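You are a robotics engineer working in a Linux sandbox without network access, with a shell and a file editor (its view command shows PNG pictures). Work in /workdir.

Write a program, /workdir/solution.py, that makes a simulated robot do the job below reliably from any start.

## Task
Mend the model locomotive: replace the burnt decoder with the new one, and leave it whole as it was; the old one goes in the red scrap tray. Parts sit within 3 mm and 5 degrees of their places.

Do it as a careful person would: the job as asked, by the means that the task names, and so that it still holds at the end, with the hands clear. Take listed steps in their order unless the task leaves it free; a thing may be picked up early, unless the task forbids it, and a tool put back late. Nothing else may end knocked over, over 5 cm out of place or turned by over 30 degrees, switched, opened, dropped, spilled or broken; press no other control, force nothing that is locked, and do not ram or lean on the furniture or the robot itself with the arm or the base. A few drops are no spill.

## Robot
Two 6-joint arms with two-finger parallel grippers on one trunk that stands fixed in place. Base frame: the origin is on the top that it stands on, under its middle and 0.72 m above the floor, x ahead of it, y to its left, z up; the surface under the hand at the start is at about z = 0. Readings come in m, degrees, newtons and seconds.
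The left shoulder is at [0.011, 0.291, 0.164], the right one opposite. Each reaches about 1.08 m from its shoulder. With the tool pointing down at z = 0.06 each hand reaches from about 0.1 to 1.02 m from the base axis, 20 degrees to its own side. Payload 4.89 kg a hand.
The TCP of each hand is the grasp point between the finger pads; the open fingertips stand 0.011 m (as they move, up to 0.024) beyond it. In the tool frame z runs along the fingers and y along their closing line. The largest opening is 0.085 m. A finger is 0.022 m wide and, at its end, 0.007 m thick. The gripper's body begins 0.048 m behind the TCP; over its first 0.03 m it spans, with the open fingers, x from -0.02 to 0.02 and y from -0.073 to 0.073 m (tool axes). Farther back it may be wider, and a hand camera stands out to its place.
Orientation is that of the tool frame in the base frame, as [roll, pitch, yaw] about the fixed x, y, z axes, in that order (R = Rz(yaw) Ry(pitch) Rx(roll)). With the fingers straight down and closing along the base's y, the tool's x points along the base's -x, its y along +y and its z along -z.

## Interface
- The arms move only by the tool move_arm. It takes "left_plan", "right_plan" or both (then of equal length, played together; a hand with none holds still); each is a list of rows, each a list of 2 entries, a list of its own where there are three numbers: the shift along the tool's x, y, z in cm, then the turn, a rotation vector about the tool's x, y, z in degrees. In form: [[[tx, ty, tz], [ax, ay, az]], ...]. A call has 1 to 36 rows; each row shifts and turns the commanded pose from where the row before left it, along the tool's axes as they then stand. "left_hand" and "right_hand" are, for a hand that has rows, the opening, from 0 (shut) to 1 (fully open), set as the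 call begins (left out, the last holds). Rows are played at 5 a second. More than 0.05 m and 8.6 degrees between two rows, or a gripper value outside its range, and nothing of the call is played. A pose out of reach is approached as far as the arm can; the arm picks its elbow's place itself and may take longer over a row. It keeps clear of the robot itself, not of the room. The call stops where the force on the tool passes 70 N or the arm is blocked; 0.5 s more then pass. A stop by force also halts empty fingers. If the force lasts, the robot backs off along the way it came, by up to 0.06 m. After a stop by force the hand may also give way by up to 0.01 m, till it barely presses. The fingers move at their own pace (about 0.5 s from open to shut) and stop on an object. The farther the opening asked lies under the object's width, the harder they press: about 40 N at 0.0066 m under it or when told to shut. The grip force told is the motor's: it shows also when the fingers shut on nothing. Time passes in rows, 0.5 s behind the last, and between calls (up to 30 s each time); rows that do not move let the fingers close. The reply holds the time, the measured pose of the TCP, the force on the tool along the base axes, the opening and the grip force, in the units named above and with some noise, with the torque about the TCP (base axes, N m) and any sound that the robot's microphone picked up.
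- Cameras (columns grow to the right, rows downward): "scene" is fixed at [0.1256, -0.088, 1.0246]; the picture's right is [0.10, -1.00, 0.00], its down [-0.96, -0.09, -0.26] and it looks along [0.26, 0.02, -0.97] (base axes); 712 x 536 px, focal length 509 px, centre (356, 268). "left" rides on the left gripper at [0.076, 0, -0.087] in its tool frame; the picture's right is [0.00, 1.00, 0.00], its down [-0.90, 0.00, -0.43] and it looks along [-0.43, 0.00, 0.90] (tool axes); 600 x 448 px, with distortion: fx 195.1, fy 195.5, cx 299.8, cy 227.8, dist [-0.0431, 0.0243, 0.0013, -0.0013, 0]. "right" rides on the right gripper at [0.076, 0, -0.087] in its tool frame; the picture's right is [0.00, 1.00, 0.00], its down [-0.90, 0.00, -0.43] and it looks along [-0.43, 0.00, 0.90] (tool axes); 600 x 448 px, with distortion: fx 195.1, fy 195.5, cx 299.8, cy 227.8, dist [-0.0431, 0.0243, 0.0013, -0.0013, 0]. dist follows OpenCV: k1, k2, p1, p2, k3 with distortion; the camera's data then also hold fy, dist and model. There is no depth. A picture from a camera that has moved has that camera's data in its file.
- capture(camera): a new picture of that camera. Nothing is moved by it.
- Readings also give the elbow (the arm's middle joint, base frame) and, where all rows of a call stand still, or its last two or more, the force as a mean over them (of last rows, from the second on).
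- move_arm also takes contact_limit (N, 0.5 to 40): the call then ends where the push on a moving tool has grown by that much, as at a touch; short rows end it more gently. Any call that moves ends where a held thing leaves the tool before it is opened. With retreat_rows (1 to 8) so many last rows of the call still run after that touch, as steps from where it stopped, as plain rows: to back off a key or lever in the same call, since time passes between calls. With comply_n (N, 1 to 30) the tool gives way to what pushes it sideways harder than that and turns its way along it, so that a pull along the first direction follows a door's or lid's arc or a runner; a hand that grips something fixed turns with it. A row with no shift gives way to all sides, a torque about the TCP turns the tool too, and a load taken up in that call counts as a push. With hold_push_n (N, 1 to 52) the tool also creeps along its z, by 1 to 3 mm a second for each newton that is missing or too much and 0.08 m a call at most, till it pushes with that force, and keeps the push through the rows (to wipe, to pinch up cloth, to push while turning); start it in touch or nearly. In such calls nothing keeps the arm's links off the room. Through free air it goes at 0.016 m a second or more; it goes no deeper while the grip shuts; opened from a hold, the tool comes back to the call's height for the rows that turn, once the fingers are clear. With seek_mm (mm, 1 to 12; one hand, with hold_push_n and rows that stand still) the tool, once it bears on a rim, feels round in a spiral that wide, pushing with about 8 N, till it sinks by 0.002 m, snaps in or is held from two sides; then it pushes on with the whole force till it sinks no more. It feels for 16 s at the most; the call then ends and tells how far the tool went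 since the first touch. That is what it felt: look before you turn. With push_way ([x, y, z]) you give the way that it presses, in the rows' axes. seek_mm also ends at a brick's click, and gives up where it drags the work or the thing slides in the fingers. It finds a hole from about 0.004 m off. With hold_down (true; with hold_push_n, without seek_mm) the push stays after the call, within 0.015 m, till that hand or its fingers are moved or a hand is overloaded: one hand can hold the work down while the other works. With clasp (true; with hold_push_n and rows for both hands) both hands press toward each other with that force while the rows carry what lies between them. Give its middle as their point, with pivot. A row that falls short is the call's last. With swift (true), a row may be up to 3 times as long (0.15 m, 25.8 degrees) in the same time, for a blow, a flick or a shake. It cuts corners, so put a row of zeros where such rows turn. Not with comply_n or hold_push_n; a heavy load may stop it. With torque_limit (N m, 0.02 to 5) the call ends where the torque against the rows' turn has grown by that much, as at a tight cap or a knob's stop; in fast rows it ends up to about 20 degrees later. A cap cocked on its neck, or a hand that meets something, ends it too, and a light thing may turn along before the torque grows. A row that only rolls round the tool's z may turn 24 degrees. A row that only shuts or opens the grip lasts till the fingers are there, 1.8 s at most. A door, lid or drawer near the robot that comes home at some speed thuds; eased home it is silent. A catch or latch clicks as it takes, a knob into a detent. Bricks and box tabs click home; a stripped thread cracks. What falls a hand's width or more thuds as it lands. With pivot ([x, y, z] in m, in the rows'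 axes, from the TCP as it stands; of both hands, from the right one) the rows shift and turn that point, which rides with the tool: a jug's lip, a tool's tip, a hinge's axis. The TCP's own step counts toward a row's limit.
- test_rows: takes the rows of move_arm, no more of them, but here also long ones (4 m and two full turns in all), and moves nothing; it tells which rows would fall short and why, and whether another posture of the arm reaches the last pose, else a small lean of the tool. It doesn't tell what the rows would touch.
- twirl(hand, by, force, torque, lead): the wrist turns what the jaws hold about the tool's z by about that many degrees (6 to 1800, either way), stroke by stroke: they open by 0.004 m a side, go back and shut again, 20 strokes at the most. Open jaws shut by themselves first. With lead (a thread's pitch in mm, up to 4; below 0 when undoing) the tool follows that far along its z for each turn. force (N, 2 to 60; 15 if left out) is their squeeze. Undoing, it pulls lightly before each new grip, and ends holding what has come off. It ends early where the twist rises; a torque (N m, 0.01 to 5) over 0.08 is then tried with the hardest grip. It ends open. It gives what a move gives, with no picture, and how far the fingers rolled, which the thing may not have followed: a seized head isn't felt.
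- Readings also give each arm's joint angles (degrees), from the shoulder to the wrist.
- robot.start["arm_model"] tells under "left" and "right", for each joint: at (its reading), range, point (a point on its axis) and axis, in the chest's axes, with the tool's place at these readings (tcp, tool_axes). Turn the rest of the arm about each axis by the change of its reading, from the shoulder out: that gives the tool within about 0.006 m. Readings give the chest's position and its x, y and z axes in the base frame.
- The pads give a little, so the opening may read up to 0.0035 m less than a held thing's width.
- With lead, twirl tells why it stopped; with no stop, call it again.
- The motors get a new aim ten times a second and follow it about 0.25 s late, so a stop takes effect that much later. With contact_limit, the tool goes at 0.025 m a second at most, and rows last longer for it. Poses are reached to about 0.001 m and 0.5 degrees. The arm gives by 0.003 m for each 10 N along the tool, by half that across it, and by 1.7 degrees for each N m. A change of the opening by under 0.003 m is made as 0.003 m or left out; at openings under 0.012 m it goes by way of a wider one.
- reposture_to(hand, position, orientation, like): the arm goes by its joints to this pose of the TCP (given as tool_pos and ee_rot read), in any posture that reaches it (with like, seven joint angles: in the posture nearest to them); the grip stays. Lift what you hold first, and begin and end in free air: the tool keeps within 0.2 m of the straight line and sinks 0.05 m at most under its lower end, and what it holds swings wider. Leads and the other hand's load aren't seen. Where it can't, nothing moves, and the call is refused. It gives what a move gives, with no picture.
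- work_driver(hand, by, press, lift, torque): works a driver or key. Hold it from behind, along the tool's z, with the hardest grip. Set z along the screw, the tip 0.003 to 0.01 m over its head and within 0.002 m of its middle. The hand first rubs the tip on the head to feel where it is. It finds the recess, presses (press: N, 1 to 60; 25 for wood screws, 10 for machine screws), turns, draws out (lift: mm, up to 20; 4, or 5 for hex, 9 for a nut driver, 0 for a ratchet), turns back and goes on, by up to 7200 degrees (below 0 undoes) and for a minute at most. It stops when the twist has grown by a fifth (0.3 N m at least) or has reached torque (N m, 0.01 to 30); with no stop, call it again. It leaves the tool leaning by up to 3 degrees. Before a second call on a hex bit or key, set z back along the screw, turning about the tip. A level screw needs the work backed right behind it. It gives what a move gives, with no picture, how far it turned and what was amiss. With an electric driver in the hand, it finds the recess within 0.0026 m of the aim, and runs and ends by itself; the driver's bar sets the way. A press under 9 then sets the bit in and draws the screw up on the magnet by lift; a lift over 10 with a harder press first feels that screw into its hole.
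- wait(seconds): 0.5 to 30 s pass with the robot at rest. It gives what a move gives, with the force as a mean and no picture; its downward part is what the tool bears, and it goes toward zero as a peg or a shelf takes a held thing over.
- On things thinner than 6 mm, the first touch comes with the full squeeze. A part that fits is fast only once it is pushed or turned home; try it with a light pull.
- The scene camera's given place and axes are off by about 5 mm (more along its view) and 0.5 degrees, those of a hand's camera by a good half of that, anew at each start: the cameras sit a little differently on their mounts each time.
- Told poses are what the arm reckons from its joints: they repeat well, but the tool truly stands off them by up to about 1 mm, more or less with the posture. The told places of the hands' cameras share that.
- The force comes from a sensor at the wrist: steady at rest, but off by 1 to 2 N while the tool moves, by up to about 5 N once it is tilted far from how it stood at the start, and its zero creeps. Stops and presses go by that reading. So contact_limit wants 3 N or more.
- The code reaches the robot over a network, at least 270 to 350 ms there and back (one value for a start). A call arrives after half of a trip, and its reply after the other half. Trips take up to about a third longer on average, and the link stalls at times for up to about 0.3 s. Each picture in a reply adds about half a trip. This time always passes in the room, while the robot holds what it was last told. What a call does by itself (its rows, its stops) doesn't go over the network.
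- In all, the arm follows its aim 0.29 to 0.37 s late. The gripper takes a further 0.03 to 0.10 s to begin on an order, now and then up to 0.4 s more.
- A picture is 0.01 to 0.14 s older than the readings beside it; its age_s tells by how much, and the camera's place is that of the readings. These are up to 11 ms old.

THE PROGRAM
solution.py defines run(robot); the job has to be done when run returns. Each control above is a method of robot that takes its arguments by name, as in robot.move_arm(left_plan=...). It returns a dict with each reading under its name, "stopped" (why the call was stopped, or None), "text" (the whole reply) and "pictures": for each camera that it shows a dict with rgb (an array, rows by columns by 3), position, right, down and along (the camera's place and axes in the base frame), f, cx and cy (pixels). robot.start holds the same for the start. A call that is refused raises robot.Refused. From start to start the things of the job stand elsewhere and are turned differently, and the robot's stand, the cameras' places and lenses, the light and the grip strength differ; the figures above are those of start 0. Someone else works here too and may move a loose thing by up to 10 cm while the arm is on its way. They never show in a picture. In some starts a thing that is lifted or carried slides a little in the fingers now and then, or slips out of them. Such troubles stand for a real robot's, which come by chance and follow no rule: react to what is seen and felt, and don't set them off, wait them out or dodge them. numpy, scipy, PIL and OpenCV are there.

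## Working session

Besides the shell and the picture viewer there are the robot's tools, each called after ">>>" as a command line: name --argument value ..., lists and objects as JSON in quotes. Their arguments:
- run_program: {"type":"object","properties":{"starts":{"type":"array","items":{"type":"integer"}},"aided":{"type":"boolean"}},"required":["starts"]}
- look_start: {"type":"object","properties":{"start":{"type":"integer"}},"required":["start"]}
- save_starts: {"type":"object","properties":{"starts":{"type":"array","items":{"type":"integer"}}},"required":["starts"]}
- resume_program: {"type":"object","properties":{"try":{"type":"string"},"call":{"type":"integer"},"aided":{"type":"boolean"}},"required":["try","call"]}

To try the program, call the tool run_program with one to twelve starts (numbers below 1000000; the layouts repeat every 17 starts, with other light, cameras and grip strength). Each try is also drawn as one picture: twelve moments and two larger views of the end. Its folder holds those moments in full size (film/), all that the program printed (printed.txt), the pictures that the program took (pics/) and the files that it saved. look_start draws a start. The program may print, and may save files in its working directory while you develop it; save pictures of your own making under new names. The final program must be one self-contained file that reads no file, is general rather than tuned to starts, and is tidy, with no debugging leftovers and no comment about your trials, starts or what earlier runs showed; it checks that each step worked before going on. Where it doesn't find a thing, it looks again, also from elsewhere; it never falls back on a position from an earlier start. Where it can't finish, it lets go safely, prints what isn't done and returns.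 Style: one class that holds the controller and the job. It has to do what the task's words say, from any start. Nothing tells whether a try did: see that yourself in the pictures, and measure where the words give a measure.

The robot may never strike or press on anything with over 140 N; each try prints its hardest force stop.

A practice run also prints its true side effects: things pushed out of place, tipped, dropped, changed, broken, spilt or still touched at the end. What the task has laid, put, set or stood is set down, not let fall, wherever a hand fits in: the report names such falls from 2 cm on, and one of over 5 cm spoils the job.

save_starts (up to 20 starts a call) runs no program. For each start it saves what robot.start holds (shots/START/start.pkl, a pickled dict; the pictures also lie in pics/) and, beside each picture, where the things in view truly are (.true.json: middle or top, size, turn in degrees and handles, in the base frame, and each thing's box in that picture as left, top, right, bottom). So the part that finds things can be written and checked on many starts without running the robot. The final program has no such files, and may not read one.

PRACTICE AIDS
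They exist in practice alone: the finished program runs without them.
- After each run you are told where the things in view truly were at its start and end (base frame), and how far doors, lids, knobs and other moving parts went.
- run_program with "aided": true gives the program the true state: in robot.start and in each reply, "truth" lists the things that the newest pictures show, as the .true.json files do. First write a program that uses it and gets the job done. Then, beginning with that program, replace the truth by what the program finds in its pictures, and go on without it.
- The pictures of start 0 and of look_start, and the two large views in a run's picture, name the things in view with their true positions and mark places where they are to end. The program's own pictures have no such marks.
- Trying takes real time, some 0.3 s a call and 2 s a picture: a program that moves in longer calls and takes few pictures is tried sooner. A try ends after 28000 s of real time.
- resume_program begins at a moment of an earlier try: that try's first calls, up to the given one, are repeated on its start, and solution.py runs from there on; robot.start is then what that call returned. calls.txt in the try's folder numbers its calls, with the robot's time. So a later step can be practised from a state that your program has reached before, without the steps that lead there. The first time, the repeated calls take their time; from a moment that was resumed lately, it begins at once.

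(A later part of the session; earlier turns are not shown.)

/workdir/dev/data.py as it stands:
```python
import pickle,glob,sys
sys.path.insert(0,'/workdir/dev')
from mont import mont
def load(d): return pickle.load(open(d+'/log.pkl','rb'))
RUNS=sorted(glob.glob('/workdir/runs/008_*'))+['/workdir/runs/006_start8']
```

```bash
cd /workdir && cat src/3_job.py; cat dev/logger.py dev/build.py dev/off.py
```

```text
    # Choosing grips and places

    @staticmethod
    def grips(name, pose):
        """Ways to hold a part that lies so: the tool's pose in the part's frame, the width held, and a cost."""
        half, deepest = MODELS[name].boxes[0, 1], 13 * MM if name == "hood" else 8.5 * MM
        body = np.array(list(product(*np.linspace(-half, half, 9).T)))
        closings = [(Z * 0, 0), (Z * 180, 0), (Z * 90, 0.3), (-Z * 90, 0.3), (X * 90, 1), (-X * 90, 1)]
        for (turn, drawback), lean in product(closings, range(-180, 180, 10)):
            axes = turned(turn) @ pointing_down(0, lean)
            width, slant = 2 * half @ np.abs(axes[:, 1]), 180 - tilt(pose[:3, :3] @ axes)
            if width > 0.07 or slant > 62 or abs(pose[2, :3] @ axes[:, 1]) > 0.3:
                continue
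            across, _, along = (body @ axes).T
            for aside, depth in product(np.array([0, 0.5, -0.5, 1, -1]) * across.max(), np.arange(deepest, along.min(), -deepest / 4)):
                pinched = (np.abs(across - aside) < 0.011) & (along < depth) & (along > depth - 0.037)
                if pinched.mean() > (0.06 if name == "hood" else 0.25) and depth - along[pinched].min() > 7 * MM:
                    cost = drawback + (deepest - depth) / deepest + 2 * abs(aside) / across.max() + (slant / 40) ** 2
                    yield SimpleNamespace(pose=frame(axes @ [aside, 0, depth - reach_of_tips(width)], axes), width=width, cost=cost)

    @staticmethod
    def is_seating_grip(grip_pose):
        """Whether a part is held straight from above, with the camera on the side of the cab."""
        return apart(grip_pose, frame(axes=pointing_down(0)))[1] < 9 and abs(grip_pose[0, 3]) < 4.5 * MM

    def places_on_mat(self, name, near):
        """Poses for a part on free mat near a point: upright, or else as a step toward that."""
        solids, spots = self.solids([name]), []
        room = np.linalg.norm(MODELS[name].boxes[0, 1]) + (0.03 if name == "hood" else 0.06)
        spare = [pose[:2, 3] for other, pose in self.poses.items() if "decoder" in other and other != name]
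        for x, y in sorted(product(np.arange(0.14, 0.55, 0.02), np.arange(-0.3, 0.27, 0.02)), key=lambda spot: np.hypot(*(spot - near[:2]))):
            if (len(spots) < 5 and all(np.hypot(x - u, y - v) > 0.06 for u, v in spots)
                    and all(np.hypot(x - u, y - v) > room + 0.06 for u, v in spare)
                    and self.gap(np.array([[x, y, 0.01, room], [x, y, 0.2, 0.13]]), solids) > 0):
                spots.append((x, y))
        axis = Y if name == "hood" else X
        return [(resting(name, frame((x, y, 0), turned(Z * yaw) @ turned(axis * roll))), rank + abs(roll) / 9)
                for (rank, (x, y)), yaw, roll in product(enumerate(spots), range(0, 360, 20), (0, 90, -90))]

    def places_in_tray(self):
        tray = self.poses["tray"]
        return [(resting("old decoder", tray @ frame(X * shift, turned(Z * yaw) @ turned(axis * roll)), 4 * MM),
                 abs(shift) * 40 + abs(roll) / 30)
                for shift, yaw, (axis, roll) in product((0, 0.02, -0.02), range(0, 360, 30),
                                                        [(Y, 0), (Y, 15), (Y, 30), (X, 90), (X, -90), (X, 180)])]

    def best_place(self, name, in_hand, width, places, yaw):
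        """The handiest of the places (pose, cost) where the hand can let go of a part held so, and its cost."""
        hand, solids = np.vstack([self.hand_spheres(width + 0.012), self.hand_spheres(width)]), self.solids([name])
        options, grip = [], inverse(in_hand)
        for pose, cost in places:
            tool = pose @ grip
            if tool[2, 2] < -0.4 and abs(tool[2, 1]) < 0.3 and self.lowest(tool, hand) > 0.5 * MM:
                options.append((cost + ((180 - tilt(tool)) / 40) ** 2 + abs(wrapped(facing(tool) - yaw)) / 120, pose, tool))
        for cost, pose, tool in sorted(options, key=lambda option: option[0]):
            if self.fits(tool, hand, 1.5 * MM, solids) and self.fits(raised(tool, HOVER), hand, 1.5 * MM, solids):
                return pose, cost
        return None, np.inf

    def best_grip(self, name, places=None):
        """The handiest grip that can take a part where it lies and bring it to one of the places, or onto its seat."""
        pose, others = self.pose_of(name), self.solids([name])
        grips = [grip for grip in self.grips(name, pose) if places is not None or self.is_seating_grip(grip.pose)]
        options = [(grip.cost + squeeze, play, margin, grip) for grip in grips
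                   for squeeze, play, margin in ((0, 0.012, 2.5 * MM), (1, 0.008, 1.5 * MM), (3, 0.005, 0.5 * MM))]
        best, least = None, np.inf
        for cost, play, margin, grip in sorted(options, key=lambda option: option[0]):
            if cost >= least:
                break
            tool, opened = pose @ grip.pose, self.hand_spheres(grip.width + play)
            hand = np.vstack([opened, self.hand_spheres(grip.width)])
            if (self.hand_room(tool, opened, [(pose, MODELS[name].boxes)]) > 0
                    and all(self.fits(raised(tool, up), hand, margin, others) for up in (0, 0.012, HOVER))):
                if places is not None:
                    cost += self.best_place(name, inverse(grip.pose), grip.width, places, facing(tool))[1]
                if cost < least:
                    best, least = SimpleNamespace(**vars(grip), opening=grip.width + play), cost
        return best

    # Handling parts

    def pick(self, name, grip):
        """Takes a part and lifts it clear."""
        if grip is None:
            raise Trouble(f"the fingers find no room round the {name}")
        holder = "chassis" if name in self.fitted else name
        self.travel(raised(self.pose_of(name) @ grip.pose, HOVER), grip.opening)
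        self.confirm(holder, self.glance(holder))
        target = self.pose_of(name) @ grip.pose
        self.settle(raised(target, HOVER - 5 * MM))
        self.slide(target, 4 * MM, contact_limit=5)
        self.settle(target)
        if self.likeness(holder, self.poses[holder], self.snapshot()) < -0.1:
            raise Trouble(f"the {holder} is no longer where it was")
        start, weight = self.tool(), self.state["left_ft_force"][2]
        self.grip(0)
        if abs(self.width() - grip.width) > 4 * MM:
            self.grip(grip.opening)
            raise Trouble(f"the fingers did not shut on the {name}")
        self.held, self.held_width, self.in_hand = name, self.width(), inverse(start) @ self.pose_of(name)
        self.fitted = [part for part in self.fitted if part != name]
        self.poses.pop(name, None)
        self.slide(raised(start, 0.012), 2 * MM)
        if weight - self.state["left_ft_force"][2] > 10:
            self.slide(start, 2 * MM)
            self.let_go()
            raise Trouble(f"the {name} did not come free")
        self.slide(raised(start, HOVER), 0.008)

    def let_go(self):
        name, self.held = self.held, None
        self.poses[name] = self.tool() @ self.in_hand
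        self.grip(self.held_width + 0.012)
        self.slide(raised(self.tool(), HOVER), 0.008)

    def set_down(self, places, into=None):
        """Sets the held part down at one of the places, and lets go once it is felt to rest."""
        name = self.held
        self.check_load(self.glance(name))
        place, _ = self.best_place(name, self.in_hand, self.held_width, places, facing(self.tool()))
        if place is None:
            raise Trouble(f"there is no room to set the {name} down")
        self.travel(raised(place @ inverse(self.in_hand), HOVER))
        view = self.glance(into)
        if into:
            self.confirm(into, view)
        self.check_load(view)
        if self.feel_down(place @ inverse(self.in_hand), 0.01) > 7 * MM:
            raise Trouble(f"something is in the way of the {name}")
        self.let_go()

    def fetch_upright(self, name):
        """Takes a loose part in the seating grip, setting it upright on the mat first where that is needed."""
        for _ in range(6):
            if not self.held:
                views = self.examine(name, 2 if name == "hood" else 3)
                is_known = name == "hood" or self.read_label(views) > 0.2 or tilt(self.poses[name]) < 10
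                self.pick(name, is_known and self.best_grip(name)
                          or self.best_grip(name, self.places_on_mat(name, self.poses[name][:3, 3])))
            if self.is_seating_grip(inverse(self.in_hand)):
                return
            self.set_down(self.places_on_mat(name, self.tool()[:3, 3]))
        raise Trouble(f"the {name} could not be taken the right way up")

    def press_home(self, name, clear, ahead):
        """Brings the held part over its seat, lowers it by touch and presses till its catch snaps.

        It is measured at the height clear over the seat, and comes down from there so far ahead of the cab.
        """
        def aim(height, forward=0):
            return self.seat(name) @ frame((forward, 0, height)) @ inverse(self.in_hand)

        self.check_load(self.glance(name))
        self.travel(aim(clear, ahead))
        for _ in range(3):
            view = self.glance("chassis")
            self.check_load(view)
            self.confirm("chassis", view)
            self.settle(aim(clear, ahead))
            self.slide(aim(0.012, ahead), 4 * MM, contact_limit=5)
            self.check_load(self.snapshot())
            self.settle(aim(0.01))
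            self.latched = False
            on_rim = self.feel_down(aim(0), 4 * MM) > 3.5 * MM
            for force in (26, 36):
                if not self.latched:
                    self.play([self.tool()] * 8, hold_push_n=force, **(dict(seek_mm=3) if on_rim else {}))
            if self.latched:
                self.let_go()
                return
            self.slide(raised(self.tool(), 0.016), 3 * MM)
            self.slide(aim(clear, ahead), 0.008)
        self.set_down(self.places_on_mat(name, self.tool()[:3, 3]))
        raise Trouble(f"the {name} did not snap home")

    def check_seated(self, name):
        """Makes sure by pictures that a part sits true on its seat."""
        self.examine(name, 2)
        distance, angle = apart(self.poses[name], self.seat(name))
        if not self.latched or distance > 2.5 * MM or angle > 4:
            raise Trouble(f"the {name} does not sit true")
        self.fitted.append(name)
        del self.poses[name]

    def is_in_tray(self, name):
        x, y, z = np.abs(carried(inverse(self.poses["tray"]), self.poses[name][:3, 3]))
        return x < 0.057 and y < 0.042 and z < 0.024

    # The job

    def prepare(self):
        if self.tool()[2, 3] < 0.36:
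            self.slide(raised(self.tool(), 0.365 - self.tool()[2, 3]), 0.035)
        self.survey()
        self.calibrate()
        self.search("new decoder")

    def take_hood_off(self):
        if not self.held:
            self.examine("chassis" if "hood" in self.fitted else "hood", 1)
            self.pick("hood", self.best_grip("hood") or self.best_grip("hood", self.places_on_mat("hood", self.tool()[:3, 3])))
        away = self.poses["chassis"][:3, 3] - self.poses["new decoder"][:3, 3]
        self.set_down(self.places_on_mat("hood", self.tool()[:3, 3] + 0.1 * away / np.linalg.norm(away)))
        self.examine("hood", 1)

    def scrap_old_decoder(self):
        name = "old decoder"
        if not self.held:
            self.examine(*(("chassis", 1) if name in self.fitted else (name, 3)))
            self.pick(name, self.best_grip(name) or self.best_grip(name, self.places_in_tray())
                      or self.best_grip(name, self.places_on_mat(name, self.tool()[:3, 3])))
        self.examine("tray", 1)
        self.set_down(self.places_in_tray(), "tray")
        self.check_scrapped()

    def check_scrapped(self):
        self.examine("old decoder", 2)
        if not self.is_in_tray("old decoder"):
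            raise Trouble("the old decoder is not in the tray")

    def fit_new_decoder(self):
        self.fetch_upright("new decoder")
        self.press_home("new decoder", 0.02, 0)
        self.check_seated("new decoder")

    def put_hood_on(self):
        self.fetch_upright("hood")
        self.press_home("hood", 0.075, 1.5 * MM)
        self.check_seated("hood")

    def back_off(self):
        self.play(between(self.tool(), raised(self.tool(), np.clip(0.36 - self.tool()[2, 3], 0, HOVER)), 0.008))

    def attempt(self, step):
        """Does a step, starting it afresh from what is seen after each trouble. Returns the last trouble, or None."""
        trouble = None
        for _ in range(7):
            try:
                if trouble:
                    self.back_off()
                step()
                return None
            except (Trouble, self.robot.Refused) as error:
                trouble = error
        return trouble

    def withdraw(self):
        if self.held:
            self.set_down(self.places_on_mat(self.held, self.tool()[:3, 3]))
        self.travel(frame((0.29, -0.03, 0.36), pointing_down(0)), WIDE_OPEN)

    def run(self):
        steps = {"finding the things": self.prepare, "taking the hood off": self.take_hood_off,
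                 "scrapping the old decoder": self.scrap_old_decoder, "fitting the new decoder": self.fit_new_decoder,
                 "putting the hood back": self.put_hood_on}
        self.park_idle_arm()
        for index, step in enumerate(steps.values()):
            if trouble := self.attempt(step):
                print(f"Stopped, as {trouble}. Not done: {', '.join(list(steps)[index:])}.")
                break
        else:
            print("The new decoder is in, the hood is back on and the old decoder lies in the scrap tray.")
        self.attempt(self.withdraw)


def run(robot):
    Mender(robot).run()


# ---- development logger (not part of the final program)
import pickle, builtins, time, traceback, functools
def _log(*a): builtins.print(*a, file=open('log.txt', 'a'))
def _d(x):
    if isinstance(x, np.ndarray) and x.shape == (4, 4): return f"{(x[:3,3]/MM).round(1).tolist()}h{heading(x):.1f}t{tilt(x):.1f}"
    if isinstance(x, np.ndarray): return str(x.round(3).tolist()) if x.size < 8 else 'arr'
    if isinstance(x, (float, np.floating)): return f"{x:.4g}"
    if isinstance(x, SimpleNamespace): return f"grip({_d(x.pose)} {turn_of(inverse(frame(axes=pointing_down(0)))@x.pose).round()} o{x.opening:.3f} c{x.cost:.2f})" if hasattr(x, 'cost') else f"v{getattr(x,'n','?')}"
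    if isinstance(x, (list, tuple)): return '[' + ','.join(map(_d, x)) + ']' if len(x) < 6 else f'list{len(x)}'
    return str(x)
class _Rec:
    def __init__(s, r): s.r = r; s.start = r.start; s.Refused = r.Refused; s.log = []; s.truth = {}; s.state = r.start; s.job = None; s.calls = 0; s.take(r.start)
    def take(s, rep):
        t = rep.get('truth')
        for x in ((t['things'] if isinstance(t, dict) else t) if t else ()):
            o = s.truth.get(x['name'])
            if o and 'centre' in x and np.linalg.norm(np.subtract(o['centre'], x['centre'])) > 0.0025 and not (s.job and s.job.held): _log('      TRUTH moved', x['name'], o['centre'], o['yaw'], '->', x['centre'], x['yaw'], x['tilt'])
            s.truth[x['name']] = x
    def __getattr__(s, n):
        def f(**kw):
            s.calls += 1; rep = getattr(s.r, n)(**kw); s.take(rep)
            if 'left_tool_pos' in rep:
                s.state = rep
                extra = [l[:260] for l in rep['text'].split('\n') if not l.startswith(('left', 'right', 'chest', 'time_s', 'truth', 'head'))]
                if extra or 'hold_push_n' in kw: _log(f'      #{s.calls}', rep['time_s'], {k: v for k, v in kw.items() if 'plan' not in k}, extra, rep['left_tool_pos'], rep['left_ft_force'], rep['left_gripper_width'])
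            if n == 'capture':
                j = s.job; p = dict(rep['pictures'][kw['camera']]); p['rgb'] = cv2.imencode('.png', p['rgb'])[1]
                s.log.append(dict(pic=p, call=s.calls, read={k: v for k, v in s.state.items() if k not in ('pictures', 'arm_model', 'text', 'truth')}, truth=dict(s.truth),
                                  job=dict(poses=dict(j.poses), fitted=list(j.fitted), held=j.held, in_hand=j.in_hand, held_width=j.held_width, mount=j.mount, fixtures=dict(j.fixtures), idle_arm=j.idle_arm, camera=j.camera, chest=j.chest, arms=j.arms)))
            return rep
        return f
_depth = [0]
_TRUE = {'chassis': 'locomotive chassis', 'hood': 'engine hood', 'old decoder': 'burnt decoder', 'new decoder': 'new decoder', 'tray': 'red scrap tray', 'leaflet': 'locomotive leaflet'}
def _wrap(name, enter):
    f = getattr(Mender, name)
    @functools.wraps(f)
    def g(self, *a, **k):
        pad = ' ' * _depth[0]; t0 = time.process_time(); args = ' '.join(map(_d, a))
        if enter: _log(f"{pad}{self.state['time_s']} #{self.robot.calls} > {name} {args}")
        _depth[0] += 1
        try: r = f(self, *a, **k)
        except Exception as e:
            if not getattr(e, 'told', 0): _log(f"{pad}!! {name} {args}: {type(e).__name__} {e}"); e.told = 1
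            raise
        finally: _depth[0] -= 1
        x = ''; n = a[0] if a and isinstance(a[0], str) else self.held if name == 'check_load' else None
        if name in ('recognise', 'confirm') and n in self.poses: x = _d(self.poses[n])
        if name == 'check_load': x = f"{(self.in_hand[:3,3]/MM).round(2)} {turn_of(self.in_hand@frame(axes=pointing_down(0))).round(1)} world {_d(self.tool()@self.in_hand)}"
        if name == 'pick': x = f"{(self.in_hand[:3,3]/MM).round(2)}"
        if name == 'calibrate': x = str(np.r_[self.mount[:3, 3] / MM, turn_of(self.mount)].round(2)) + _d(self.poses['chassis'])
        if name == 'find_wall_and_leaflet': x = _d(self.fixtures['wall'][0]) + _d(self.poses.get('leaflet')); n = 'leaflet'
        if name == 'look_at': x = _d(self.tool())
        if name == 'park_idle_arm': x = _d(self.joints('right'))
        t = self.robot.truth.get(_TRUE.get(n))
        if x and t: x += f" TRUE {t['centre']} {t['yaw']} {t['tilt']}"
        if x or not enter: _log(f"{pad}{name} {args} = {_d(r)} {x} ({time.process_time()-t0:.1f}s)")
        return r
    setattr(Mender, name, g)
for _n in 'prepare take_hood_off scrap_old_decoder fit_new_decoder put_hood_on withdraw survey search examine calibrate pick set_down press_home check_seated let_go back_off'.split(): _wrap(_n, True)
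for _n in 'recognise confirm check_load read_label best_grip feel_down find_wall_and_leaflet look_at park_idle_arm'.split(): _wrap(_n, False)
_snap = Mender.snapshot
def _snapshot(self):
    v = _snap(self); v.n = len(self.robot.log) - 1; return v
Mender.snapshot = _snapshot
def run(robot):
    r = _Rec(robot); r.job = j = Mender(r)
    try: j.run()
    except Exception: _log(traceback.format_exc()); raise
    finally:
        _log('END', r.state['time_s'], 'calls', r.calls, 'pics', len(r.log), 'cpu', round(time.process_time())); pickle.dump(r.log, open('log.pkl', 'wb'))
import sys
R=lambda f:open('/workdir/'+f).read()
s=R('src/0_head.py')+'\n\nclass Mender:\n    """Holds the robot\'s controls, what is known of the things, and the steps of the job."""\n\n'+R('src/1_motion.py')+R('src/2_vision.py')+R('src/3_job.py')
if '-d' in sys.argv: s+=R('dev/logger.py')
for a in sys.argv[1:]:
    if a.endswith('.py'): s+='\n'+R(a)
compile(s,'solution.py','exec'); open('/workdir/solution.py','w').write(s); print(len(s.split('\n')),'lines')
# offline harness: builds the class from src/ and feeds it logged pictures
import sys,glob,time,pickle; sys.path.insert(0,'/workdir/dev')
from data import *
_R=lambda f:open('/workdir/'+f).read()
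_src=_R('src/0_head.py')+'\n\nclass Mender:\n'+_R('src/1_motion.py')+_R('src/2_vision.py')+_R('src/3_job.py')
open('/tmp/_src.py','w').write(_src); exec(compile(_src,'/tmp/_src.py','exec'))
Job=Mender
class Fake:
    start=pickle.load(open('/workdir/shots/0/start.pkl','rb'))
    def capture(s,camera):
        p=dict(s.e['pic'])
        if p['rgb'].ndim<3: p['rgb']=cv2.imdecode(p['rgb'],1)
        return {'pictures':{'left':p}}
def job(e=None):
    j=Mender(Fake())
    if e is not None:
        j.__dict__.update({k:(v.copy() if hasattr(v,'copy') else v) for k,v in e['job'].items()}); j.state=e['read']
    return j
def view(j,e):
    j.robot.e=e; j.state=e['read']; return j.snapshot()
def tp(t,z=None): return frame([t['centre'][0],t['centre'][1],t['centre'][2] if z is None else z],turned(Z*t['yaw']))
def desc(P): return 'None' if P is None else f"{(P[:3,3]/MM).round(1).tolist()} h{heading(P):.1f} t{tilt(P):.1f}"
def overlay(j,name,P,v,im=None,s=3,col=(255,255,0)):
    if im is None: im=cv2.resize(v.rgb.astype('u1'),None,fx=s,fy=s,interpolation=cv2.INTER_CUBIC)
    for b in j.shape(name).boxes:
        for a in range(3):
            for c in product((0,1),repeat=3):
                if c[a]: continue
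                p=np.array([b[c[k],k] for k in range(3)]); q=p.copy(); q[a]=b[1,a]
                u=(j.pixels(v,carried(P,np.linspace(p,q,6)))+0.5)*s-0.5
                cv2.polylines(im,[(u*16).clip(-1e6,1e6).astype(np.int32)],False,col,1,cv2.LINE_AA,4)
    return im
COL=dict(grey=(90,90,90),pale=(170,170,170),white=(255,255,255),dark=(0,0,0),green=(0,140,0),orange=(255,140,0),red=(255,0,0),yellow=(255,255,0),blue=(0,0,255),pink=(255,120,220))
def cmap(v):
    im=np.full(v.rgb.shape,(0,255,255),'u1')
    for k,c in COL.items(): im[v.colours[k]]=c
    return im
```

```bash
cd /workdir && python3 dev/build.py -d && ls runs && cat dev/data.py dev/mont.py
```

```text
1183 lines
002_start0
003_start0
004_start0
005_start0
006_start5
006_start8
007_start0
007_start12
007_start2
007_start5
008_start0
008_start11
008_start2
008_start3
008_start5
008_start7
008_start9
import pickle,glob,sys
sys.path.insert(0,'/workdir/dev')
from mont import mont
def load(d): return pickle.load(open(d+'/log.pkl','rb'))
RUNS=sorted(glob.glob('/workdir/runs/008_*'))+['/workdir/runs/006_start8']
import sys
from PIL import Image, ImageDraw
def mont(files, out, cols=3, crop=None, scale=1.0):
    ims=[]
    for f in files:
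        im = Image.open(f).convert('RGB') if isinstance(f,str) else Image.fromarray(f)
        if crop: im=im.crop(crop)
        if scale!=1: im=im.resize((int(im.width*scale),int(im.height*scale)),Image.BICUBIC)
        if isinstance(f,str): ImageDraw.Draw(im).text((3,3),'/'.join(f.split('/')[-3::2]),fill=(255,255,0))
        ims.append(im)
    w=max(i.width for i in ims);h=max(i.height for i in ims)
    M=Image.new('RGB',(w*min(cols,len(ims)),h*((len(ims)+cols-1)//cols)))
    for j,im in enumerate(ims): M.paste(im,((j%cols)*w,(j//cols)*h))
    M.save(out)
if __name__=='__main__':
    import argparse
    a=argparse.ArgumentParser(); a.add_argument('files',nargs='+'); a.add_argument('-o',default='/tmp/a.png'); a.add_argument('-c',type=int,default=3); a.add_argument('-s',type=float,default=1); a.add_argument('--crop')
    a=a.parse_args(); mont(a.files,a.o,a.c,tuple(map(int,a.crop.split(','))) if a.crop else None,a.s)
```

>>> run_program --starts '[1,7,9,0]' --aided true

```text
start 1: the program ran to its end; ended at 535 s after 229 calls; force stops 0; side effects: none; picture: runs/009_start1/film.png
truly, at the start (base frame, m): locomotive chassis middle [0.22, -0.087, 0.056], turned -95.0 degrees; new decoder middle [0.313, -0.236, 0.009], turned -165.0 degrees; engine hood middle [0.218, -0.111, 0.077], turned -95.0 degrees; loco scrap top [0.4, -0.258, 0.004], turned -91.0 degrees; locomotive leaflet middle [0.559, -0.114, 0.133], turned -90.0 degrees; red scrap tray middle [0.4, -0.258, 0.013], turned -91.0 degrees; decoder holder middle [0.285, -0.299, 0.006], turned -83.0 degrees
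truly, at the end (base frame, m): locomotive chassis middle [0.22, -0.087, 0.056], turned -95.0 degrees; new decoder middle [0.216, -0.134, 0.064], turned -95.0 degrees; engine hood middle [0.161, 0.118, 0.025], turned -100.0 degrees; burnt decoder middle [0.399, -0.258, 0.013], turned -91.0 degrees; loco scrap top [0.4, -0.258, 0.004], turned -91.0 degrees; locomotive leaflet middle [0.559, -0.114, 0.133], turned -90.0 degrees; red scrap tray middle [0.4, -0.258, 0.013], turned -91.0 degrees; decoder holder middle [0.285, -0.3, 0.006], turned -82.0 degrees
Stopped, as there is no clear place to look from. Not done: fitting the new decoder, putting the hood back.

start 7: the program ran to its end; ended at 392 s after 167 calls; force stops 0; side effects: none; picture: runs/009_start7/film.png
truly, at the start (base frame, m): locomotive chassis middle [0.24, 0.024, 0.056], turned -121.0 degrees; new decoder middle [0.23, -0.254, 0.015], turned -72.0 degrees; engine hood middle [0.228, 0.004, 0.077], turned -121.0 degrees; loco scrap top [0.385, -0.342, 0.004], turned -99.0 degrees; locomotive leaflet middle [0.555, -0.104, 0.133], turned -91.0 degrees; red scrap tray middle [0.385, -0.342, 0.013], turned -99.0 degrees
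truly, at the end (base frame, m): locomotive chassis middle [0.24, 0.024, 0.056], turned -121.0 degrees; new decoder middle [0.216, -0.016, 0.064], turned -122.0 degrees; engine hood middle [0.16, 0.16, 0.025], turned -120.0 degrees; burnt decoder middle [0.386, -0.342, 0.013], turned -129.0 degrees; loco scrap top [0.385, -0.342, 0.004], turned -99.0 degrees; locomotive leaflet middle [0.555, -0.104, 0.133], turned -91.0 degrees; decoder holder middle [0.23, -0.254, 0.006], turned -72.0 degrees
Stopped, as there is no clear place to look from. Not done: fitting the new decoder, putting the hood back.

start 9: the program ran to its end; ended at 365 s after 158 calls; force stops 0; side effects: none; picture: runs/009_start9/film.png
truly, at the start (base frame, m): locomotive chassis middle [0.251, 0.08, 0.056], turned -30.0 degrees; new decoder middle [0.294, -0.197, 0.009], turned -144.0 degrees; engine hood middle [0.272, 0.068, 0.077], turned -30.0 degrees; loco scrap top [0.457, -0.283, 0.004], turned -94.0 degrees; locomotive leaflet middle [0.563, 0.064, 0.133], turned -104.0 degrees; red scrap tray middle [0.457, -0.283, 0.013], turned -94.0 degrees
truly, at the end (base frame, m): locomotive chassis middle [0.251, 0.08, 0.056], turned -30.0 degrees; engine hood middle [0.272, 0.068, 0.077], turned -30.0 degrees; burnt decoder middle [0.465, -0.279, 0.013], turned -122.0 degrees; loco scrap top [0.457, -0.283, 0.004], turned -94.0 degrees; locomotive leaflet middle [0.563, 0.064, 0.133], turned -104.0 degrees; decoder holder middle [0.311, -0.282, 0.006], turned -107.0 degrees
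Stopped, as there is no clear place to look from. Not done: putting the hood back.

start 0: the program ran to its end; ended at 422 s after 189 calls; force stops 0; side effects: none; picture: runs/009_start0/film.png
truly, at the start (base frame, m): locomotive chassis middle [0.28, -0.026, 0.056], turned -54.0 degrees; new decoder middle [0.282, -0.28, 0.011], turned 72.0 degrees; engine hood middle [0.294, -0.045, 0.077], turned -54.0 degrees; loco scrap top [0.44, -0.233, 0.004], turned -101.0 degrees; locomotive leaflet middle [0.625, 0.025, 0.133], turned -88.0 degrees; red scrap tray middle [0.44, -0.233, 0.013], turned -101.0 degrees; decoder holder middle [0.312, -0.23, 0.006], turned -94.0 degrees
truly, at the end (base frame, m): locomotive chassis middle [0.28, -0.026, 0.056], turned -54.0 degrees; new decoder middle [0.307, -0.064, 0.064], turned -55.0 degrees; engine hood middle [0.36, 0.101, 0.025], turned -60.0 degrees; burnt decoder middle [0.438, -0.232, 0.013], turned -41.0 degrees; loco scrap top [0.44, -0.233, 0.004], turned -101.0 degrees; decoder holder middle [0.312, -0.23, 0.006], turned -94.0 degrees; locomotive leaflet middle [0.625, 0.025, 0.133], turned -88.0 degrees; red scrap tray middle [0.44, -0.233, 0.013], turned -101.0 degrees
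Stopped, as there is no clear place to look from. Not done: fitting the new decoder, putting the hood back.
```

```bash
cd /workdir && cut -c1-250 runs/009_start7/log.txt | head -170
```

```text
park_idle_arm  = None [-140.8, -8.3, 0.0, 26.3, 18.0, 89.7, -33.6] (0.0s)
10.3 #2 > prepare 
 12.2 #3 > survey 
  find_wall_and_leaflet v0 = None [676.8, 0.0, 0.0]h0.0t0.0[451.2, -110.1, 0.0]h0.2t0.0 TRUE [0.555, -0.104, 0.133] -91.0 0 (0.9s)
  recognise chassis [v0] = True [240.4, 24.8, 0.0]h-121.6t0.0 TRUE [0.24, 0.024, 0.056] -121.0 0 (0.3s)
  recognise tray [v0] = True [383.2, -336.6, 0.0]h-97.6t0.0 TRUE [0.385, -0.342, 0.013] -99.0 0 (0.1s)
  recognise holder [v0] = True [227.9, -250.0, 0.0]h109.8t0.0 (0.1s)
 16.0 #5 > calibrate 
  16.0 #5 > examine chassis 4
   look_at [0.24, 0.025, 0.07] 0.18 chassis [] = v1 [253.1, 25.0, 160.1]h-179.7t170.1 (0.1s)
   recognise chassis [v1] = True [241.1, 27.4, 0.0]h-120.4t0.0 TRUE [0.24, 0.024, 0.056] -121.0 0 (0.2s)
   look_at [0.241, 0.027, 0.07] 0.18 chassis [v1] = v2 [241.2, 14.2, 160.9]h90.3t170.2 (0.1s)
   recognise chassis [v1,v2] = True [242.2, 27.0, 0.0]h-121.3t0.0 TRUE [0.24, 0.024, 0.056] -121.0 0 (0.4s)
    recognise holder [v3] = False [227.9, -250.0, 0.0]h109.8t0.0 (0.1s)
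   look_at [0.242, 0.027, 0.07] 0.18 chassis [v1,v2] = v3 [229.8, 27.1, 160.6]h0.1t170.1 (0.2s)
   recognise chassis [v1,v2,v3] = True [241.2, 24.8, 0.0]h-121.9t0.0 TRUE [0.24, 0.024, 0.056] -121.0 0 (0.5s)
   look_at [0.241, 0.025, 0.07] 0.18 chassis [v1,v2,v3] = v4 [241.6, 36.2, 161.2]h-89.7t170.0 (0.1s)
   recognise chassis [v1,v2,v3,v4] = True [239.6, 23.3, 0.0]h-121.4t0.0 TRUE [0.24, 0.024, 0.056] -121.0 0 (0.5s)
 calibrate  = None [-2.87  0.84 -2.73 -0.21  0.05  0.12][240.5, 24.1, 0.0]h-121.5t0.0 (3.2s)
 43.9 #14 > search new decoder
  look_at [0.228, -0.25, 0.015] 0.22 new decoder = v5 [226.0, -254.3, 140.8]h-89.7t170.0 (0.1s)
  recognise new decoder [v5] = True [231.1, -250.1, 9.6]h109.3t7.2 TRUE [0.23, -0.254, 0.015] -72.0 0 (0.3s)
49.8 #16 > take_hood_off 
 49.8 #16 > examine chassis 1
  look_at [0.241, 0.024, 0.07] 0.18 chassis [] = v6 [240.9, 36.3, 162.5]h-89.8t169.8 (0.1s)
  recognise chassis [v6] = True [240.6, 23.7, 0.0]h-121.9t0.0 TRUE [0.24, 0.024, 0.056] -121.0 0 (0.2s)
 best_grip hood = grip([-0.0, 0.0, 9.7]h180.0t180.0 [0. 0. 0.] o0.052 c0.00)  (0.1s)
 54.6 #18 > pick hood grip([-0.0, 0.0, 9.7]h180.0t180.0 [0. 0. 0.] o0.052 c0.00)
  confirm chassis v7 = None [240.2, 23.8, 0.0]h-121.6t0.0 TRUE [0.24, 0.024, 0.056] -121.0 0 (0.1s)
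      #30 82.2 {} ['heard: pop'] [0.2274, 0.0029, 0.0931] [0.3, 0.4, -0.4] 0.04
 pick hood grip([-0.0, 0.0, 9.7]h180.0t180.0 [0. 0. 0.] o0.052 c0.00) = None [ 0.02  0.52 10.1 ] TRUE [0.227, 0.004, 0.111] -121.0 0 (0.4s)
 84.2 #31 > set_down list270
  check_load v9 = True [-0.15  0.44 11.21] [-0.  -0.1 -0.1] world [227.3, 2.9, 105.2]h-121.5t0.3 TRUE [0.227, 0.004, 0.111] -121.0 0 (0.0s)
  check_load v10 = True [ 0.11  0.37 12.54] [-0.   1.5 -0.1] world [159.8, 160.6, 52.4]h-119.6t1.5 TRUE [0.16, 0.161, 0.06] -119.0 0 (0.0s)
      #35 95.4 {'contact_limit': 4} ["stopped in row 22 (left hand): the force on the tool changed by as much as was asked; the commanded pose now lies on the row's line, as far along as the tool got"] [0.1599, 0.1598, 0.0305] [0.9, 0.7, 1.0] 0.04
  feel_down [159.8, 160.4, 31.5]h59.9t178.5 0.01 = -0.001041  (0.0s)
  95.4 #35 > let_go 
 99.9 #37 > examine hood 1
  look_at [0.16, 0.159, 0.018] 0.16 hood [] = v11 [150.4, 140.7, 91.7]h59.9t169.9 (0.1s)
  recognise hood [v11] = True [160.1, 159.6, 19.4]h-120.3t179.5 TRUE [0.16, 0.16, 0.025] -120.0 0 (0.3s)
102.5 #39 > scrap_old_decoder 
 102.5 #39 > examine chassis 1
   recognise new decoder [v12] = False [231.1, -250.1, 9.6]h109.3t7.2 TRUE [0.23, -0.254, 0.015] -72.0 0 (0.3s)
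  look_at [0.24, 0.024, 0.07] 0.18 chassis [] = v12 [233.8, 12.4, 160.7]h59.9t169.9 (0.5s)
  recognise chassis [v12] = True [241.1, 23.8, 0.0]h-121.5t0.0 TRUE [0.24, 0.024, 0.056] -121.0 0 (0.2s)
 best_grip old decoder = grip([-0.0, 0.0, 18.1]h180.0t180.0 [0. 0. 0.] o0.030 c0.25)  (0.1s)
 106.5 #41 > pick old decoder grip([-0.0, 0.0, 18.1]h180.0t180.0 [0. 0. 0.] o0.030 c0.25)
  confirm chassis v13 = None [240.2, 23.8, 0.0]h-121.7t0.0 TRUE [0.24, 0.024, 0.056] -121.0 0 (0.1s)
      #53 129.4 {} ['heard: pop'] [0.2156, -0.0159, 0.0968] [1.2, 0.1, -0.2] 0.018
 pick old decoder grip([-0.0, 0.0, 18.1]h180.0t180.0 [0. 0. 0.] o0.030 c0.25) = None [-0.48  0.06 17.9 ] TRUE [0.215, -0.015, 0.099] -122.0 0 (0.3s)
 131.4 #54 > examine tray 1
   recognise new decoder [v15] = True [226.8, -252.9, 13.9]h106.1t3.4 TRUE [0.23, -0.254, 0.015] -72.0 0 (0.3s)
  look_at [0.383, -0.337, 0.02] 0.2 tray [] = v15 [382.4, -339.8, 129.3]h58.3t170.0 (0.5s)
  recognise tray [v15] = True [385.7, -342.9, 0.0]h-99.0t0.0 TRUE [0.385, -0.342, 0.013] -99.0 0 (0.1s)
 136.5 #56 > set_down list216 tray
  check_load v16 = True [-0.55 -0.03 19.12] [-0.1  0.9 -0.2] world [380.4, -343.1, 110.6]h-121.5t9.1 TRUE [0.38, -0.343, 0.109] -122.0 10 (0.1s)
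  confirm tray v17 = None [385.7, -342.9, 0.0]h-99.0t0.0 TRUE [0.385, -0.342, 0.013] -99.0 0 (0.0s)
  check_load v17 = True [-0.37  0.06 18.46] [-0.1 -0.4 -0.1] world [385.6, -343.1, 51.6]h-129.3t1.5 TRUE [0.385, -0.343, 0.05] -129.0 1 (0.1s)
      #60 146.9 {'contact_limit': 4} ["stopped in row 24 (left hand): the force on the tool changed by as much as was asked; the commanded pose now lies on the row's line, as far along as the tool got"] [0.386, -0.3426, 0.0337] [-0.1, 0.1, 0.9] 0.018
  feel_down [385.8, -342.7, 34.5]h50.9t179.6 0.01 = -0.0007609  (0.0s)
  146.9 #60 > let_go 
 151.4 #62 > examine old decoder 2
   recognise holder [v18] = False [227.9, -250.0, 0.0]h109.8t0.0 (0.0s)
  look_at [0.386, -0.343, 0.015] 0.125 old decoder [] = v18 [349.9, -338.0, 57.1]h-8.6t170.0 (0.1s)
  recognise old decoder [v18] = False [385.9, -342.8, 15.2]h-128.8t0.0 TRUE [0.386, -0.342, 0.013] -129.0 0 (0.3s)
  recognise old decoder [v18] = False [385.9, -342.8, 15.2]h-128.8t0.0 TRUE [0.386, -0.342, 0.013] -129.0 0 (0.3s)
  155.6 #64 > search old decoder
   look_at [0.386, -0.343, 0.015] 0.22 old decoder = v19 [390.7, -344.8, 141.5]h-8.6t170.0 (0.1s)
   recognise old decoder [v19] = True [383.8, -342.0, 13.5]h-121.9t22.8 TRUE [0.386, -0.342, 0.013] -129.0 0 (0.3s)
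  look_at [0.384, -0.342, 0.013] 0.125 old decoder [] = v20 [361.4, -338.6, 83.3]h-9.2t169.8 (0.1s)
  recognise old decoder [v20] = True [384.7, -342.3, 13.4]h-120.0t23.6 TRUE [0.386, -0.342, 0.013] -129.0 0 (0.3s)
  look_at [0.385, -0.342, 0.013] 0.125 old decoder [v20] = v21 [388.1, -319.5, 82.1]h-99.1t169.8 (0.2s)
  recognise old decoder [v20,v21] = False [384.7, -342.3, 13.4]h-120.0t23.6 TRUE [0.386, -0.342, 0.013] -129.0 0 (0.6s)
  recognise old decoder [v21] = True [386.0, -339.0, 10.1]h-138.1t24.4 TRUE [0.386, -0.342, 0.013] -129.0 0 (0.3s)
  look_at [0.386, -0.339, 0.01] 0.125 old decoder [v21] = v22 [407.7, -342.5, 80.0]h171.0t169.8 (0.1s)
  recognise old decoder [v21,v22] = True [386.0, -342.8, 16.1]h-129.8t2.0 TRUE [0.386, -0.342, 0.013] -129.0 0 (0.6s)
180.3 #73 > fit_new_decoder 
 180.3 #73 > examine new decoder 3
   recognise old decoder [v23] = False [386.0, -342.8, 16.1]h-129.8t2.0 TRUE [0.386, -0.342, 0.013] -129.0 0 (0.0s)
  look_at [0.227, -0.253, 0.014] 0.125 new decoder [] = v23 [262.7, -258.3, 55.1]h171.0t170.1 (0.1s)
  recognise new decoder [v23] = True [230.8, -254.0, 16.3]h107.5t1.5 TRUE [0.23, -0.254, 0.015] -72.0 0 (0.3s)
  look_at [0.231, -0.254, 0.016] 0.125 new decoder [v23] = v24 [225.9, -289.1, 57.3]h80.9t169.8 (0.1s)
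  recognise new decoder [v23,v24] = True [230.3, -254.2, 17.4]h107.6t2.2 TRUE [0.23, -0.254, 0.015] -72.0 0 (0.6s)
  look_at [0.23, -0.254, 0.017] 0.125 new decoder [v23,v24] = v25 [194.6, -249.7, 58.7]h-8.9t169.7 (0.1s)
  recognise new decoder [v23,v24,v25] = True [230.5, -254.2, 17.3]h107.7t0.3 TRUE [0.23, -0.254, 0.015] -72.0 0 (0.9s)
 read_label [v23,v24,v25] = 1.281  (0.2s)
 best_grip new decoder = grip([-0.0, 0.0, 22.4]h180.0t180.0 [0. 0. 0.] o0.030 c0.75)  (0.1s)
 196.2 #79 > pick new decoder grip([-0.0, 0.0, 22.4]h180.0t180.0 [0. 0. 0.] o0.030 c0.75)
  confirm new decoder v26 = None [230.2, -254.4, 17.3]h-72.1t0.3 TRUE [0.23, -0.254, 0.015] -72.0 0 (0.1s)
 pick new decoder grip([-0.0, 0.0, 22.4]h180.0t180.0 [0. 0. 0.] o0.030 c0.75) = None [-0.12 -0.06 22.32] TRUE [0.23, -0.254, 0.05] -73.0 0 (0.2s)
 219.7 #89 > press_home new decoder 0.02 0
  check_load v28 = True [-0.59 -0.29 22.61] [ 0.  -0.8 -0. ] world [230.2, -254.8, 52.4]h-72.2t0.6 TRUE [0.23, -0.254, 0.05] -73.0 0 (0.1s)
  check_load v29 = True [-0.19  0.1  22.45] [ 0.1 -0.4  0. ] world [215.4, -15.8, 86.6]h-121.5t0.5 TRUE [0.216, -0.015, 0.084] -122.0 0 (0.1s)
  confirm chassis v29 = None [240.3, 23.7, 0.0]h-121.7t0.0 TRUE [0.24, 0.024, 0.056] -121.0 0 (0.1s)
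  check_load v30 = True [2.000e-02 1.700e-01 2.246e+01] [ 0.1 -0.4  0.1] world [215.7, -16.8, 79.0]h-122.0t0.5 TRUE [0.216, -0.016, 0.077] -122.0 1 (0.1s)
      #101 242.0 {'contact_limit': 4} ["stopped in row 14 (left hand): the force on the tool changed by as much as was asked; the commanded pose now lies on the row's line, as far along as the tool got"] [0.2159, -0.0163, 0.09] [0.2, 0.0, 0.6] 0.018
  feel_down [215.4, -16.3, 89.5]h58.4t179.6 0.004 = 0.000542  (0.0s)
      #102 244.6 {'hold_push_n': 26} ['heard: snap'] [0.2154, -0.0163, 0.0888] [-6.2, 3.5, 25.9] 0.018
  244.6 #102 > let_go 
 249.5 #104 > check_seated new decoder
  249.5 #104 > examine new decoder 2
   look_at [0.216, -0.016, 0.066] 0.125 new decoder [] = v31 [197.5, -47.5, 107.7]h58.3t170.0 (0.1s)
   recognise new decoder [v31] = False [215.7, -16.3, 66.3]h-121.9t0.0 TRUE [0.216, -0.016, 0.064] -122.0 0 (0.2s)
   recognise new decoder [v31] = False [215.7, -16.3, 66.3]h-121.9t0.0 TRUE [0.216, -0.016, 0.064] -122.0 0 (0.2s)
   252.3 #106 > search new decoder
     recognise holder [v32] = False [230.6, -254.2, 0.0]h107.8t0.0 (0.0s)
    look_at [0.216, -0.016, 0.115] 0.22 new decoder = v32 [217.5, -12.5, 241.9]h58.3t170.1 (0.1s)
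    recognise new decoder [v32] = False [215.7, -16.3, 66.3]h-121.9t0.0 TRUE [0.216, -0.016, 0.064] -122.0 0 (0.2s)
    look_at [0.231, -0.254, 0.015] 0.22 new decoder = v33 [235.6, -250.8, 141.9]h58.3t170.1 (0.1s)
    recognise new decoder [v33] = False [215.7, -16.3, 66.3]h-121.9t0.0 TRUE [0.216, -0.016, 0.064] -122.0 0 (0.0s)
    look_at [0.24, 0.024, 0.115] 0.22 new decoder = v34 [242.3, 27.9, 240.9]h58.2t170.1 (0.1s)
    recognise new decoder [v34] = False [215.7, -16.3, 66.3]h-121.9t0.0 TRUE [0.216, -0.016, 0.064] -122.0 0 (0.2s)
    !! look_at [0.386, -0.342, 0.015] 0.22 new decoder: RuntimeError there is no clear place to look from
265.2 #112 > back_off 
269.0 #113 > fit_new_decoder 
 269.0 #113 > examine new decoder 3
  look_at [0.216, -0.016, 0.066] 0.125 new decoder [] = v35 [197.6, -47.0, 107.5]h58.3t169.9 (0.1s)
  recognise new decoder [v35] = False [215.7, -16.3, 66.3]h-121.9t0.0 TRUE [0.216, -0.016, 0.064] -122.0 0 (0.2s)
  recognise new decoder [v35] = False [215.7, -16.3, 66.3]h-121.9t0.0 TRUE [0.216, -0.016, 0.064] -122.0 0 (0.2s)
  272.3 #115 > search new decoder
   look_at [0.216, -0.016, 0.115] 0.22 new decoder = v36 [218.1, -12.4, 241.9]h58.3t169.9 (0.1s)
   recognise new decoder [v36] = False [215.7, -16.3, 66.3]h-121.9t0.0 TRUE [0.216, -0.016, 0.064] -122.0 0 (0.2s)
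    recognise holder [v37] = False [230.6, -254.2, 0.0]h107.8t0.0 (0.1s)
   look_at [0.231, -0.254, 0.015] 0.22 new decoder = v37 [234.9, -249.8, 142.7]h58.3t169.9 (0.2s)
   recognise new decoder [v37] = False [215.7, -16.3, 66.3]h-121.9t0.0 TRUE [0.216, -0.016, 0.064] -122.0 0 (0.0s)
   look_at [0.24, 0.024, 0.115] 0.22 new decoder = v38 [242.2, 26.8, 241.8]h58.7t170.1 (0.1s)
   recognise new decoder [v38] = False [215.7, -16.3, 66.3]h-121.9t0.0 TRUE [0.216, -0.016, 0.064] -122.0 0 (0.2s)
   !! look_at [0.386, -0.342, 0.015] 0.22 new decoder: RuntimeError there is no clear place to look from
285.2 #121 > back_off 
289.0 #122 > fit_new_decoder 
 289.0 #122 > examine new decoder 3
   recognise old decoder [v39] = False [386.0, -342.8, 16.1]h-129.8t2.0 TRUE [0.386, -0.342, 0.013] -129.0 0 (0.0s)
  look_at [0.216, -0.016, 0.066] 0.125 new decoder [] = v39 [197.0, -46.7, 107.9]h58.7t170.1 (0.1s)
  recognise new decoder [v39] = False [215.7, -16.3, 66.3]h-121.9t0.0 TRUE [0.216, -0.016, 0.064] -122.0 0 (0.3s)
  recognise new decoder [v39] = False [215.7, -16.3, 66.3]h-121.9t0.0 TRUE [0.216, -0.016, 0.064] -122.0 0 (0.2s)
  292.3 #124 > search new decoder
    recognise holder [v40] = False [230.6, -254.2, 0.0]h107.8t0.0 (0.0s)
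   look_at [0.216, -0.016, 0.115] 0.22 new decoder = v40 [219.9, -12.9, 241.9]h58.7t169.9 (0.1s)
   recognise new decoder [v40] = False [215.7, -16.3, 66.3]h-121.9t0.0 TRUE [0.216, -0.016, 0.064] -122.0 0 (0.2s)
   look_at [0.231, -0.254, 0.015] 0.22 new decoder = v41 [232.7, -250.0, 141.6]h58.7t169.9 (0.1s)
   recognise new decoder [v41] = False [215.7, -16.3, 66.3]h-121.9t0.0 TRUE [0.216, -0.016, 0.064] -122.0 0 (0.0s)
   look_at [0.24, 0.024, 0.115] 0.22 new decoder = v42 [244.2, 27.4, 241.8]h58.7t169.9 (0.1s)
   recognise new decoder [v42] = False [215.7, -16.3, 66.3]h-121.9t0.0 TRUE [0.216, -0.016, 0.064] -122.0 0 (0.2s)
   !! look_at [0.386, -0.342, 0.015] 0.22 new decoder: RuntimeError there is no clear place to look from
305.2 #130 > back_off 
308.9 #131 > fit_new_decoder 
 308.9 #131 > examine new decoder 3
   recognise old decoder [v43] = False [386.0, -342.8, 16.1]h-129.8t2.0 TRUE [0.386, -0.342, 0.013] -129.0 0 (0.0s)
  look_at [0.216, -0.016, 0.066] 0.125 new decoder [] = v43 [198.4, -46.4, 107.3]h58.6t170.0 (0.1s)
  recognise new decoder [v43] = False [215.7, -16.3, 66.3]h-121.9t0.0 TRUE [0.216, -0.016, 0.064] -122.0 0 (0.2s)
  recognise new decoder [v43] = False [215.7, -16.3, 66.3]h-121.9t0.0 TRUE [0.216, -0.016, 0.064] -122.0 0 (0.2s)
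  312.1 #133 > search new decoder
   look_at [0.216, -0.016, 0.115] 0.22 new decoder = v44 [218.2, -13.3, 242.5]h58.6t170.0 (0.1s)
   recognise new decoder [v44] = False [215.7, -16.3, 66.3]h-121.9t0.0 TRUE [0.216, -0.016, 0.064] -122.0 0 (0.2s)
   look_at [0.231, -0.254, 0.015] 0.22 new decoder = v45 [234.5, -249.7, 140.7]h58.6t170.2 (0.1s)
   recognise new decoder [v45] = False [215.7, -16.3, 66.3]h-121.9t0.0 TRUE [0.216, -0.016, 0.064] -122.0 0 (0.0s)
   look_at [0.24, 0.024, 0.115] 0.22 new decoder = v46 [243.5, 27.5, 242.0]h58.6t170.2 (0.1s)
   recognise new decoder [v46] = False [215.7, -16.3, 66.3]h-121.9t0.0 TRUE [0.216, -0.016, 0.064] -122.0 0 (0.2s)
   !! look_at [0.386, -0.342, 0.015] 0.22 new decoder: RuntimeError there is no clear place to look from
325.0 #139 > back_off 
328.7 #140 > fit_new_decoder 
 328.7 #140 > examine new decoder 3
   recognise old decoder [v47] = False [386.0, -342.8, 16.1]h-129.8t2.0 TRUE [0.386, -0.342, 0.013] -129.0 0 (0.0s)
  look_at [0.216, -0.016, 0.066] 0.125 new decoder [] = v47 [197.2, -47.5, 108.1]h58.5t170.0 (0.1s)
  recognise new decoder [v47] = False [215.7, -16.3, 66.3]h-121.9t0.0 TRUE [0.216, -0.016, 0.064] -122.0 0 (0.2s)
  recognise new decoder [v47] = False [215.7, -16.3, 66.3]h-121.9t0.0 TRUE [0.216, -0.016, 0.064] -122.0 0 (0.2s)
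  332.0 #142 > search new decoder
   look_at [0.216, -0.016, 0.115] 0.22 new decoder = v48 [219.5, -11.9, 241.6]h58.6t169.8 (0.1s)
   recognise new decoder [v48] = False [215.7, -16.3, 66.3]h-121.9t0.0 TRUE [0.216, -0.016, 0.064] -122.0 0 (0.2s)
   look_at [0.231, -0.254, 0.015] 0.22 new decoder = v49 [233.7, -249.8, 142.1]h58.6t170.2 (0.1s)
```

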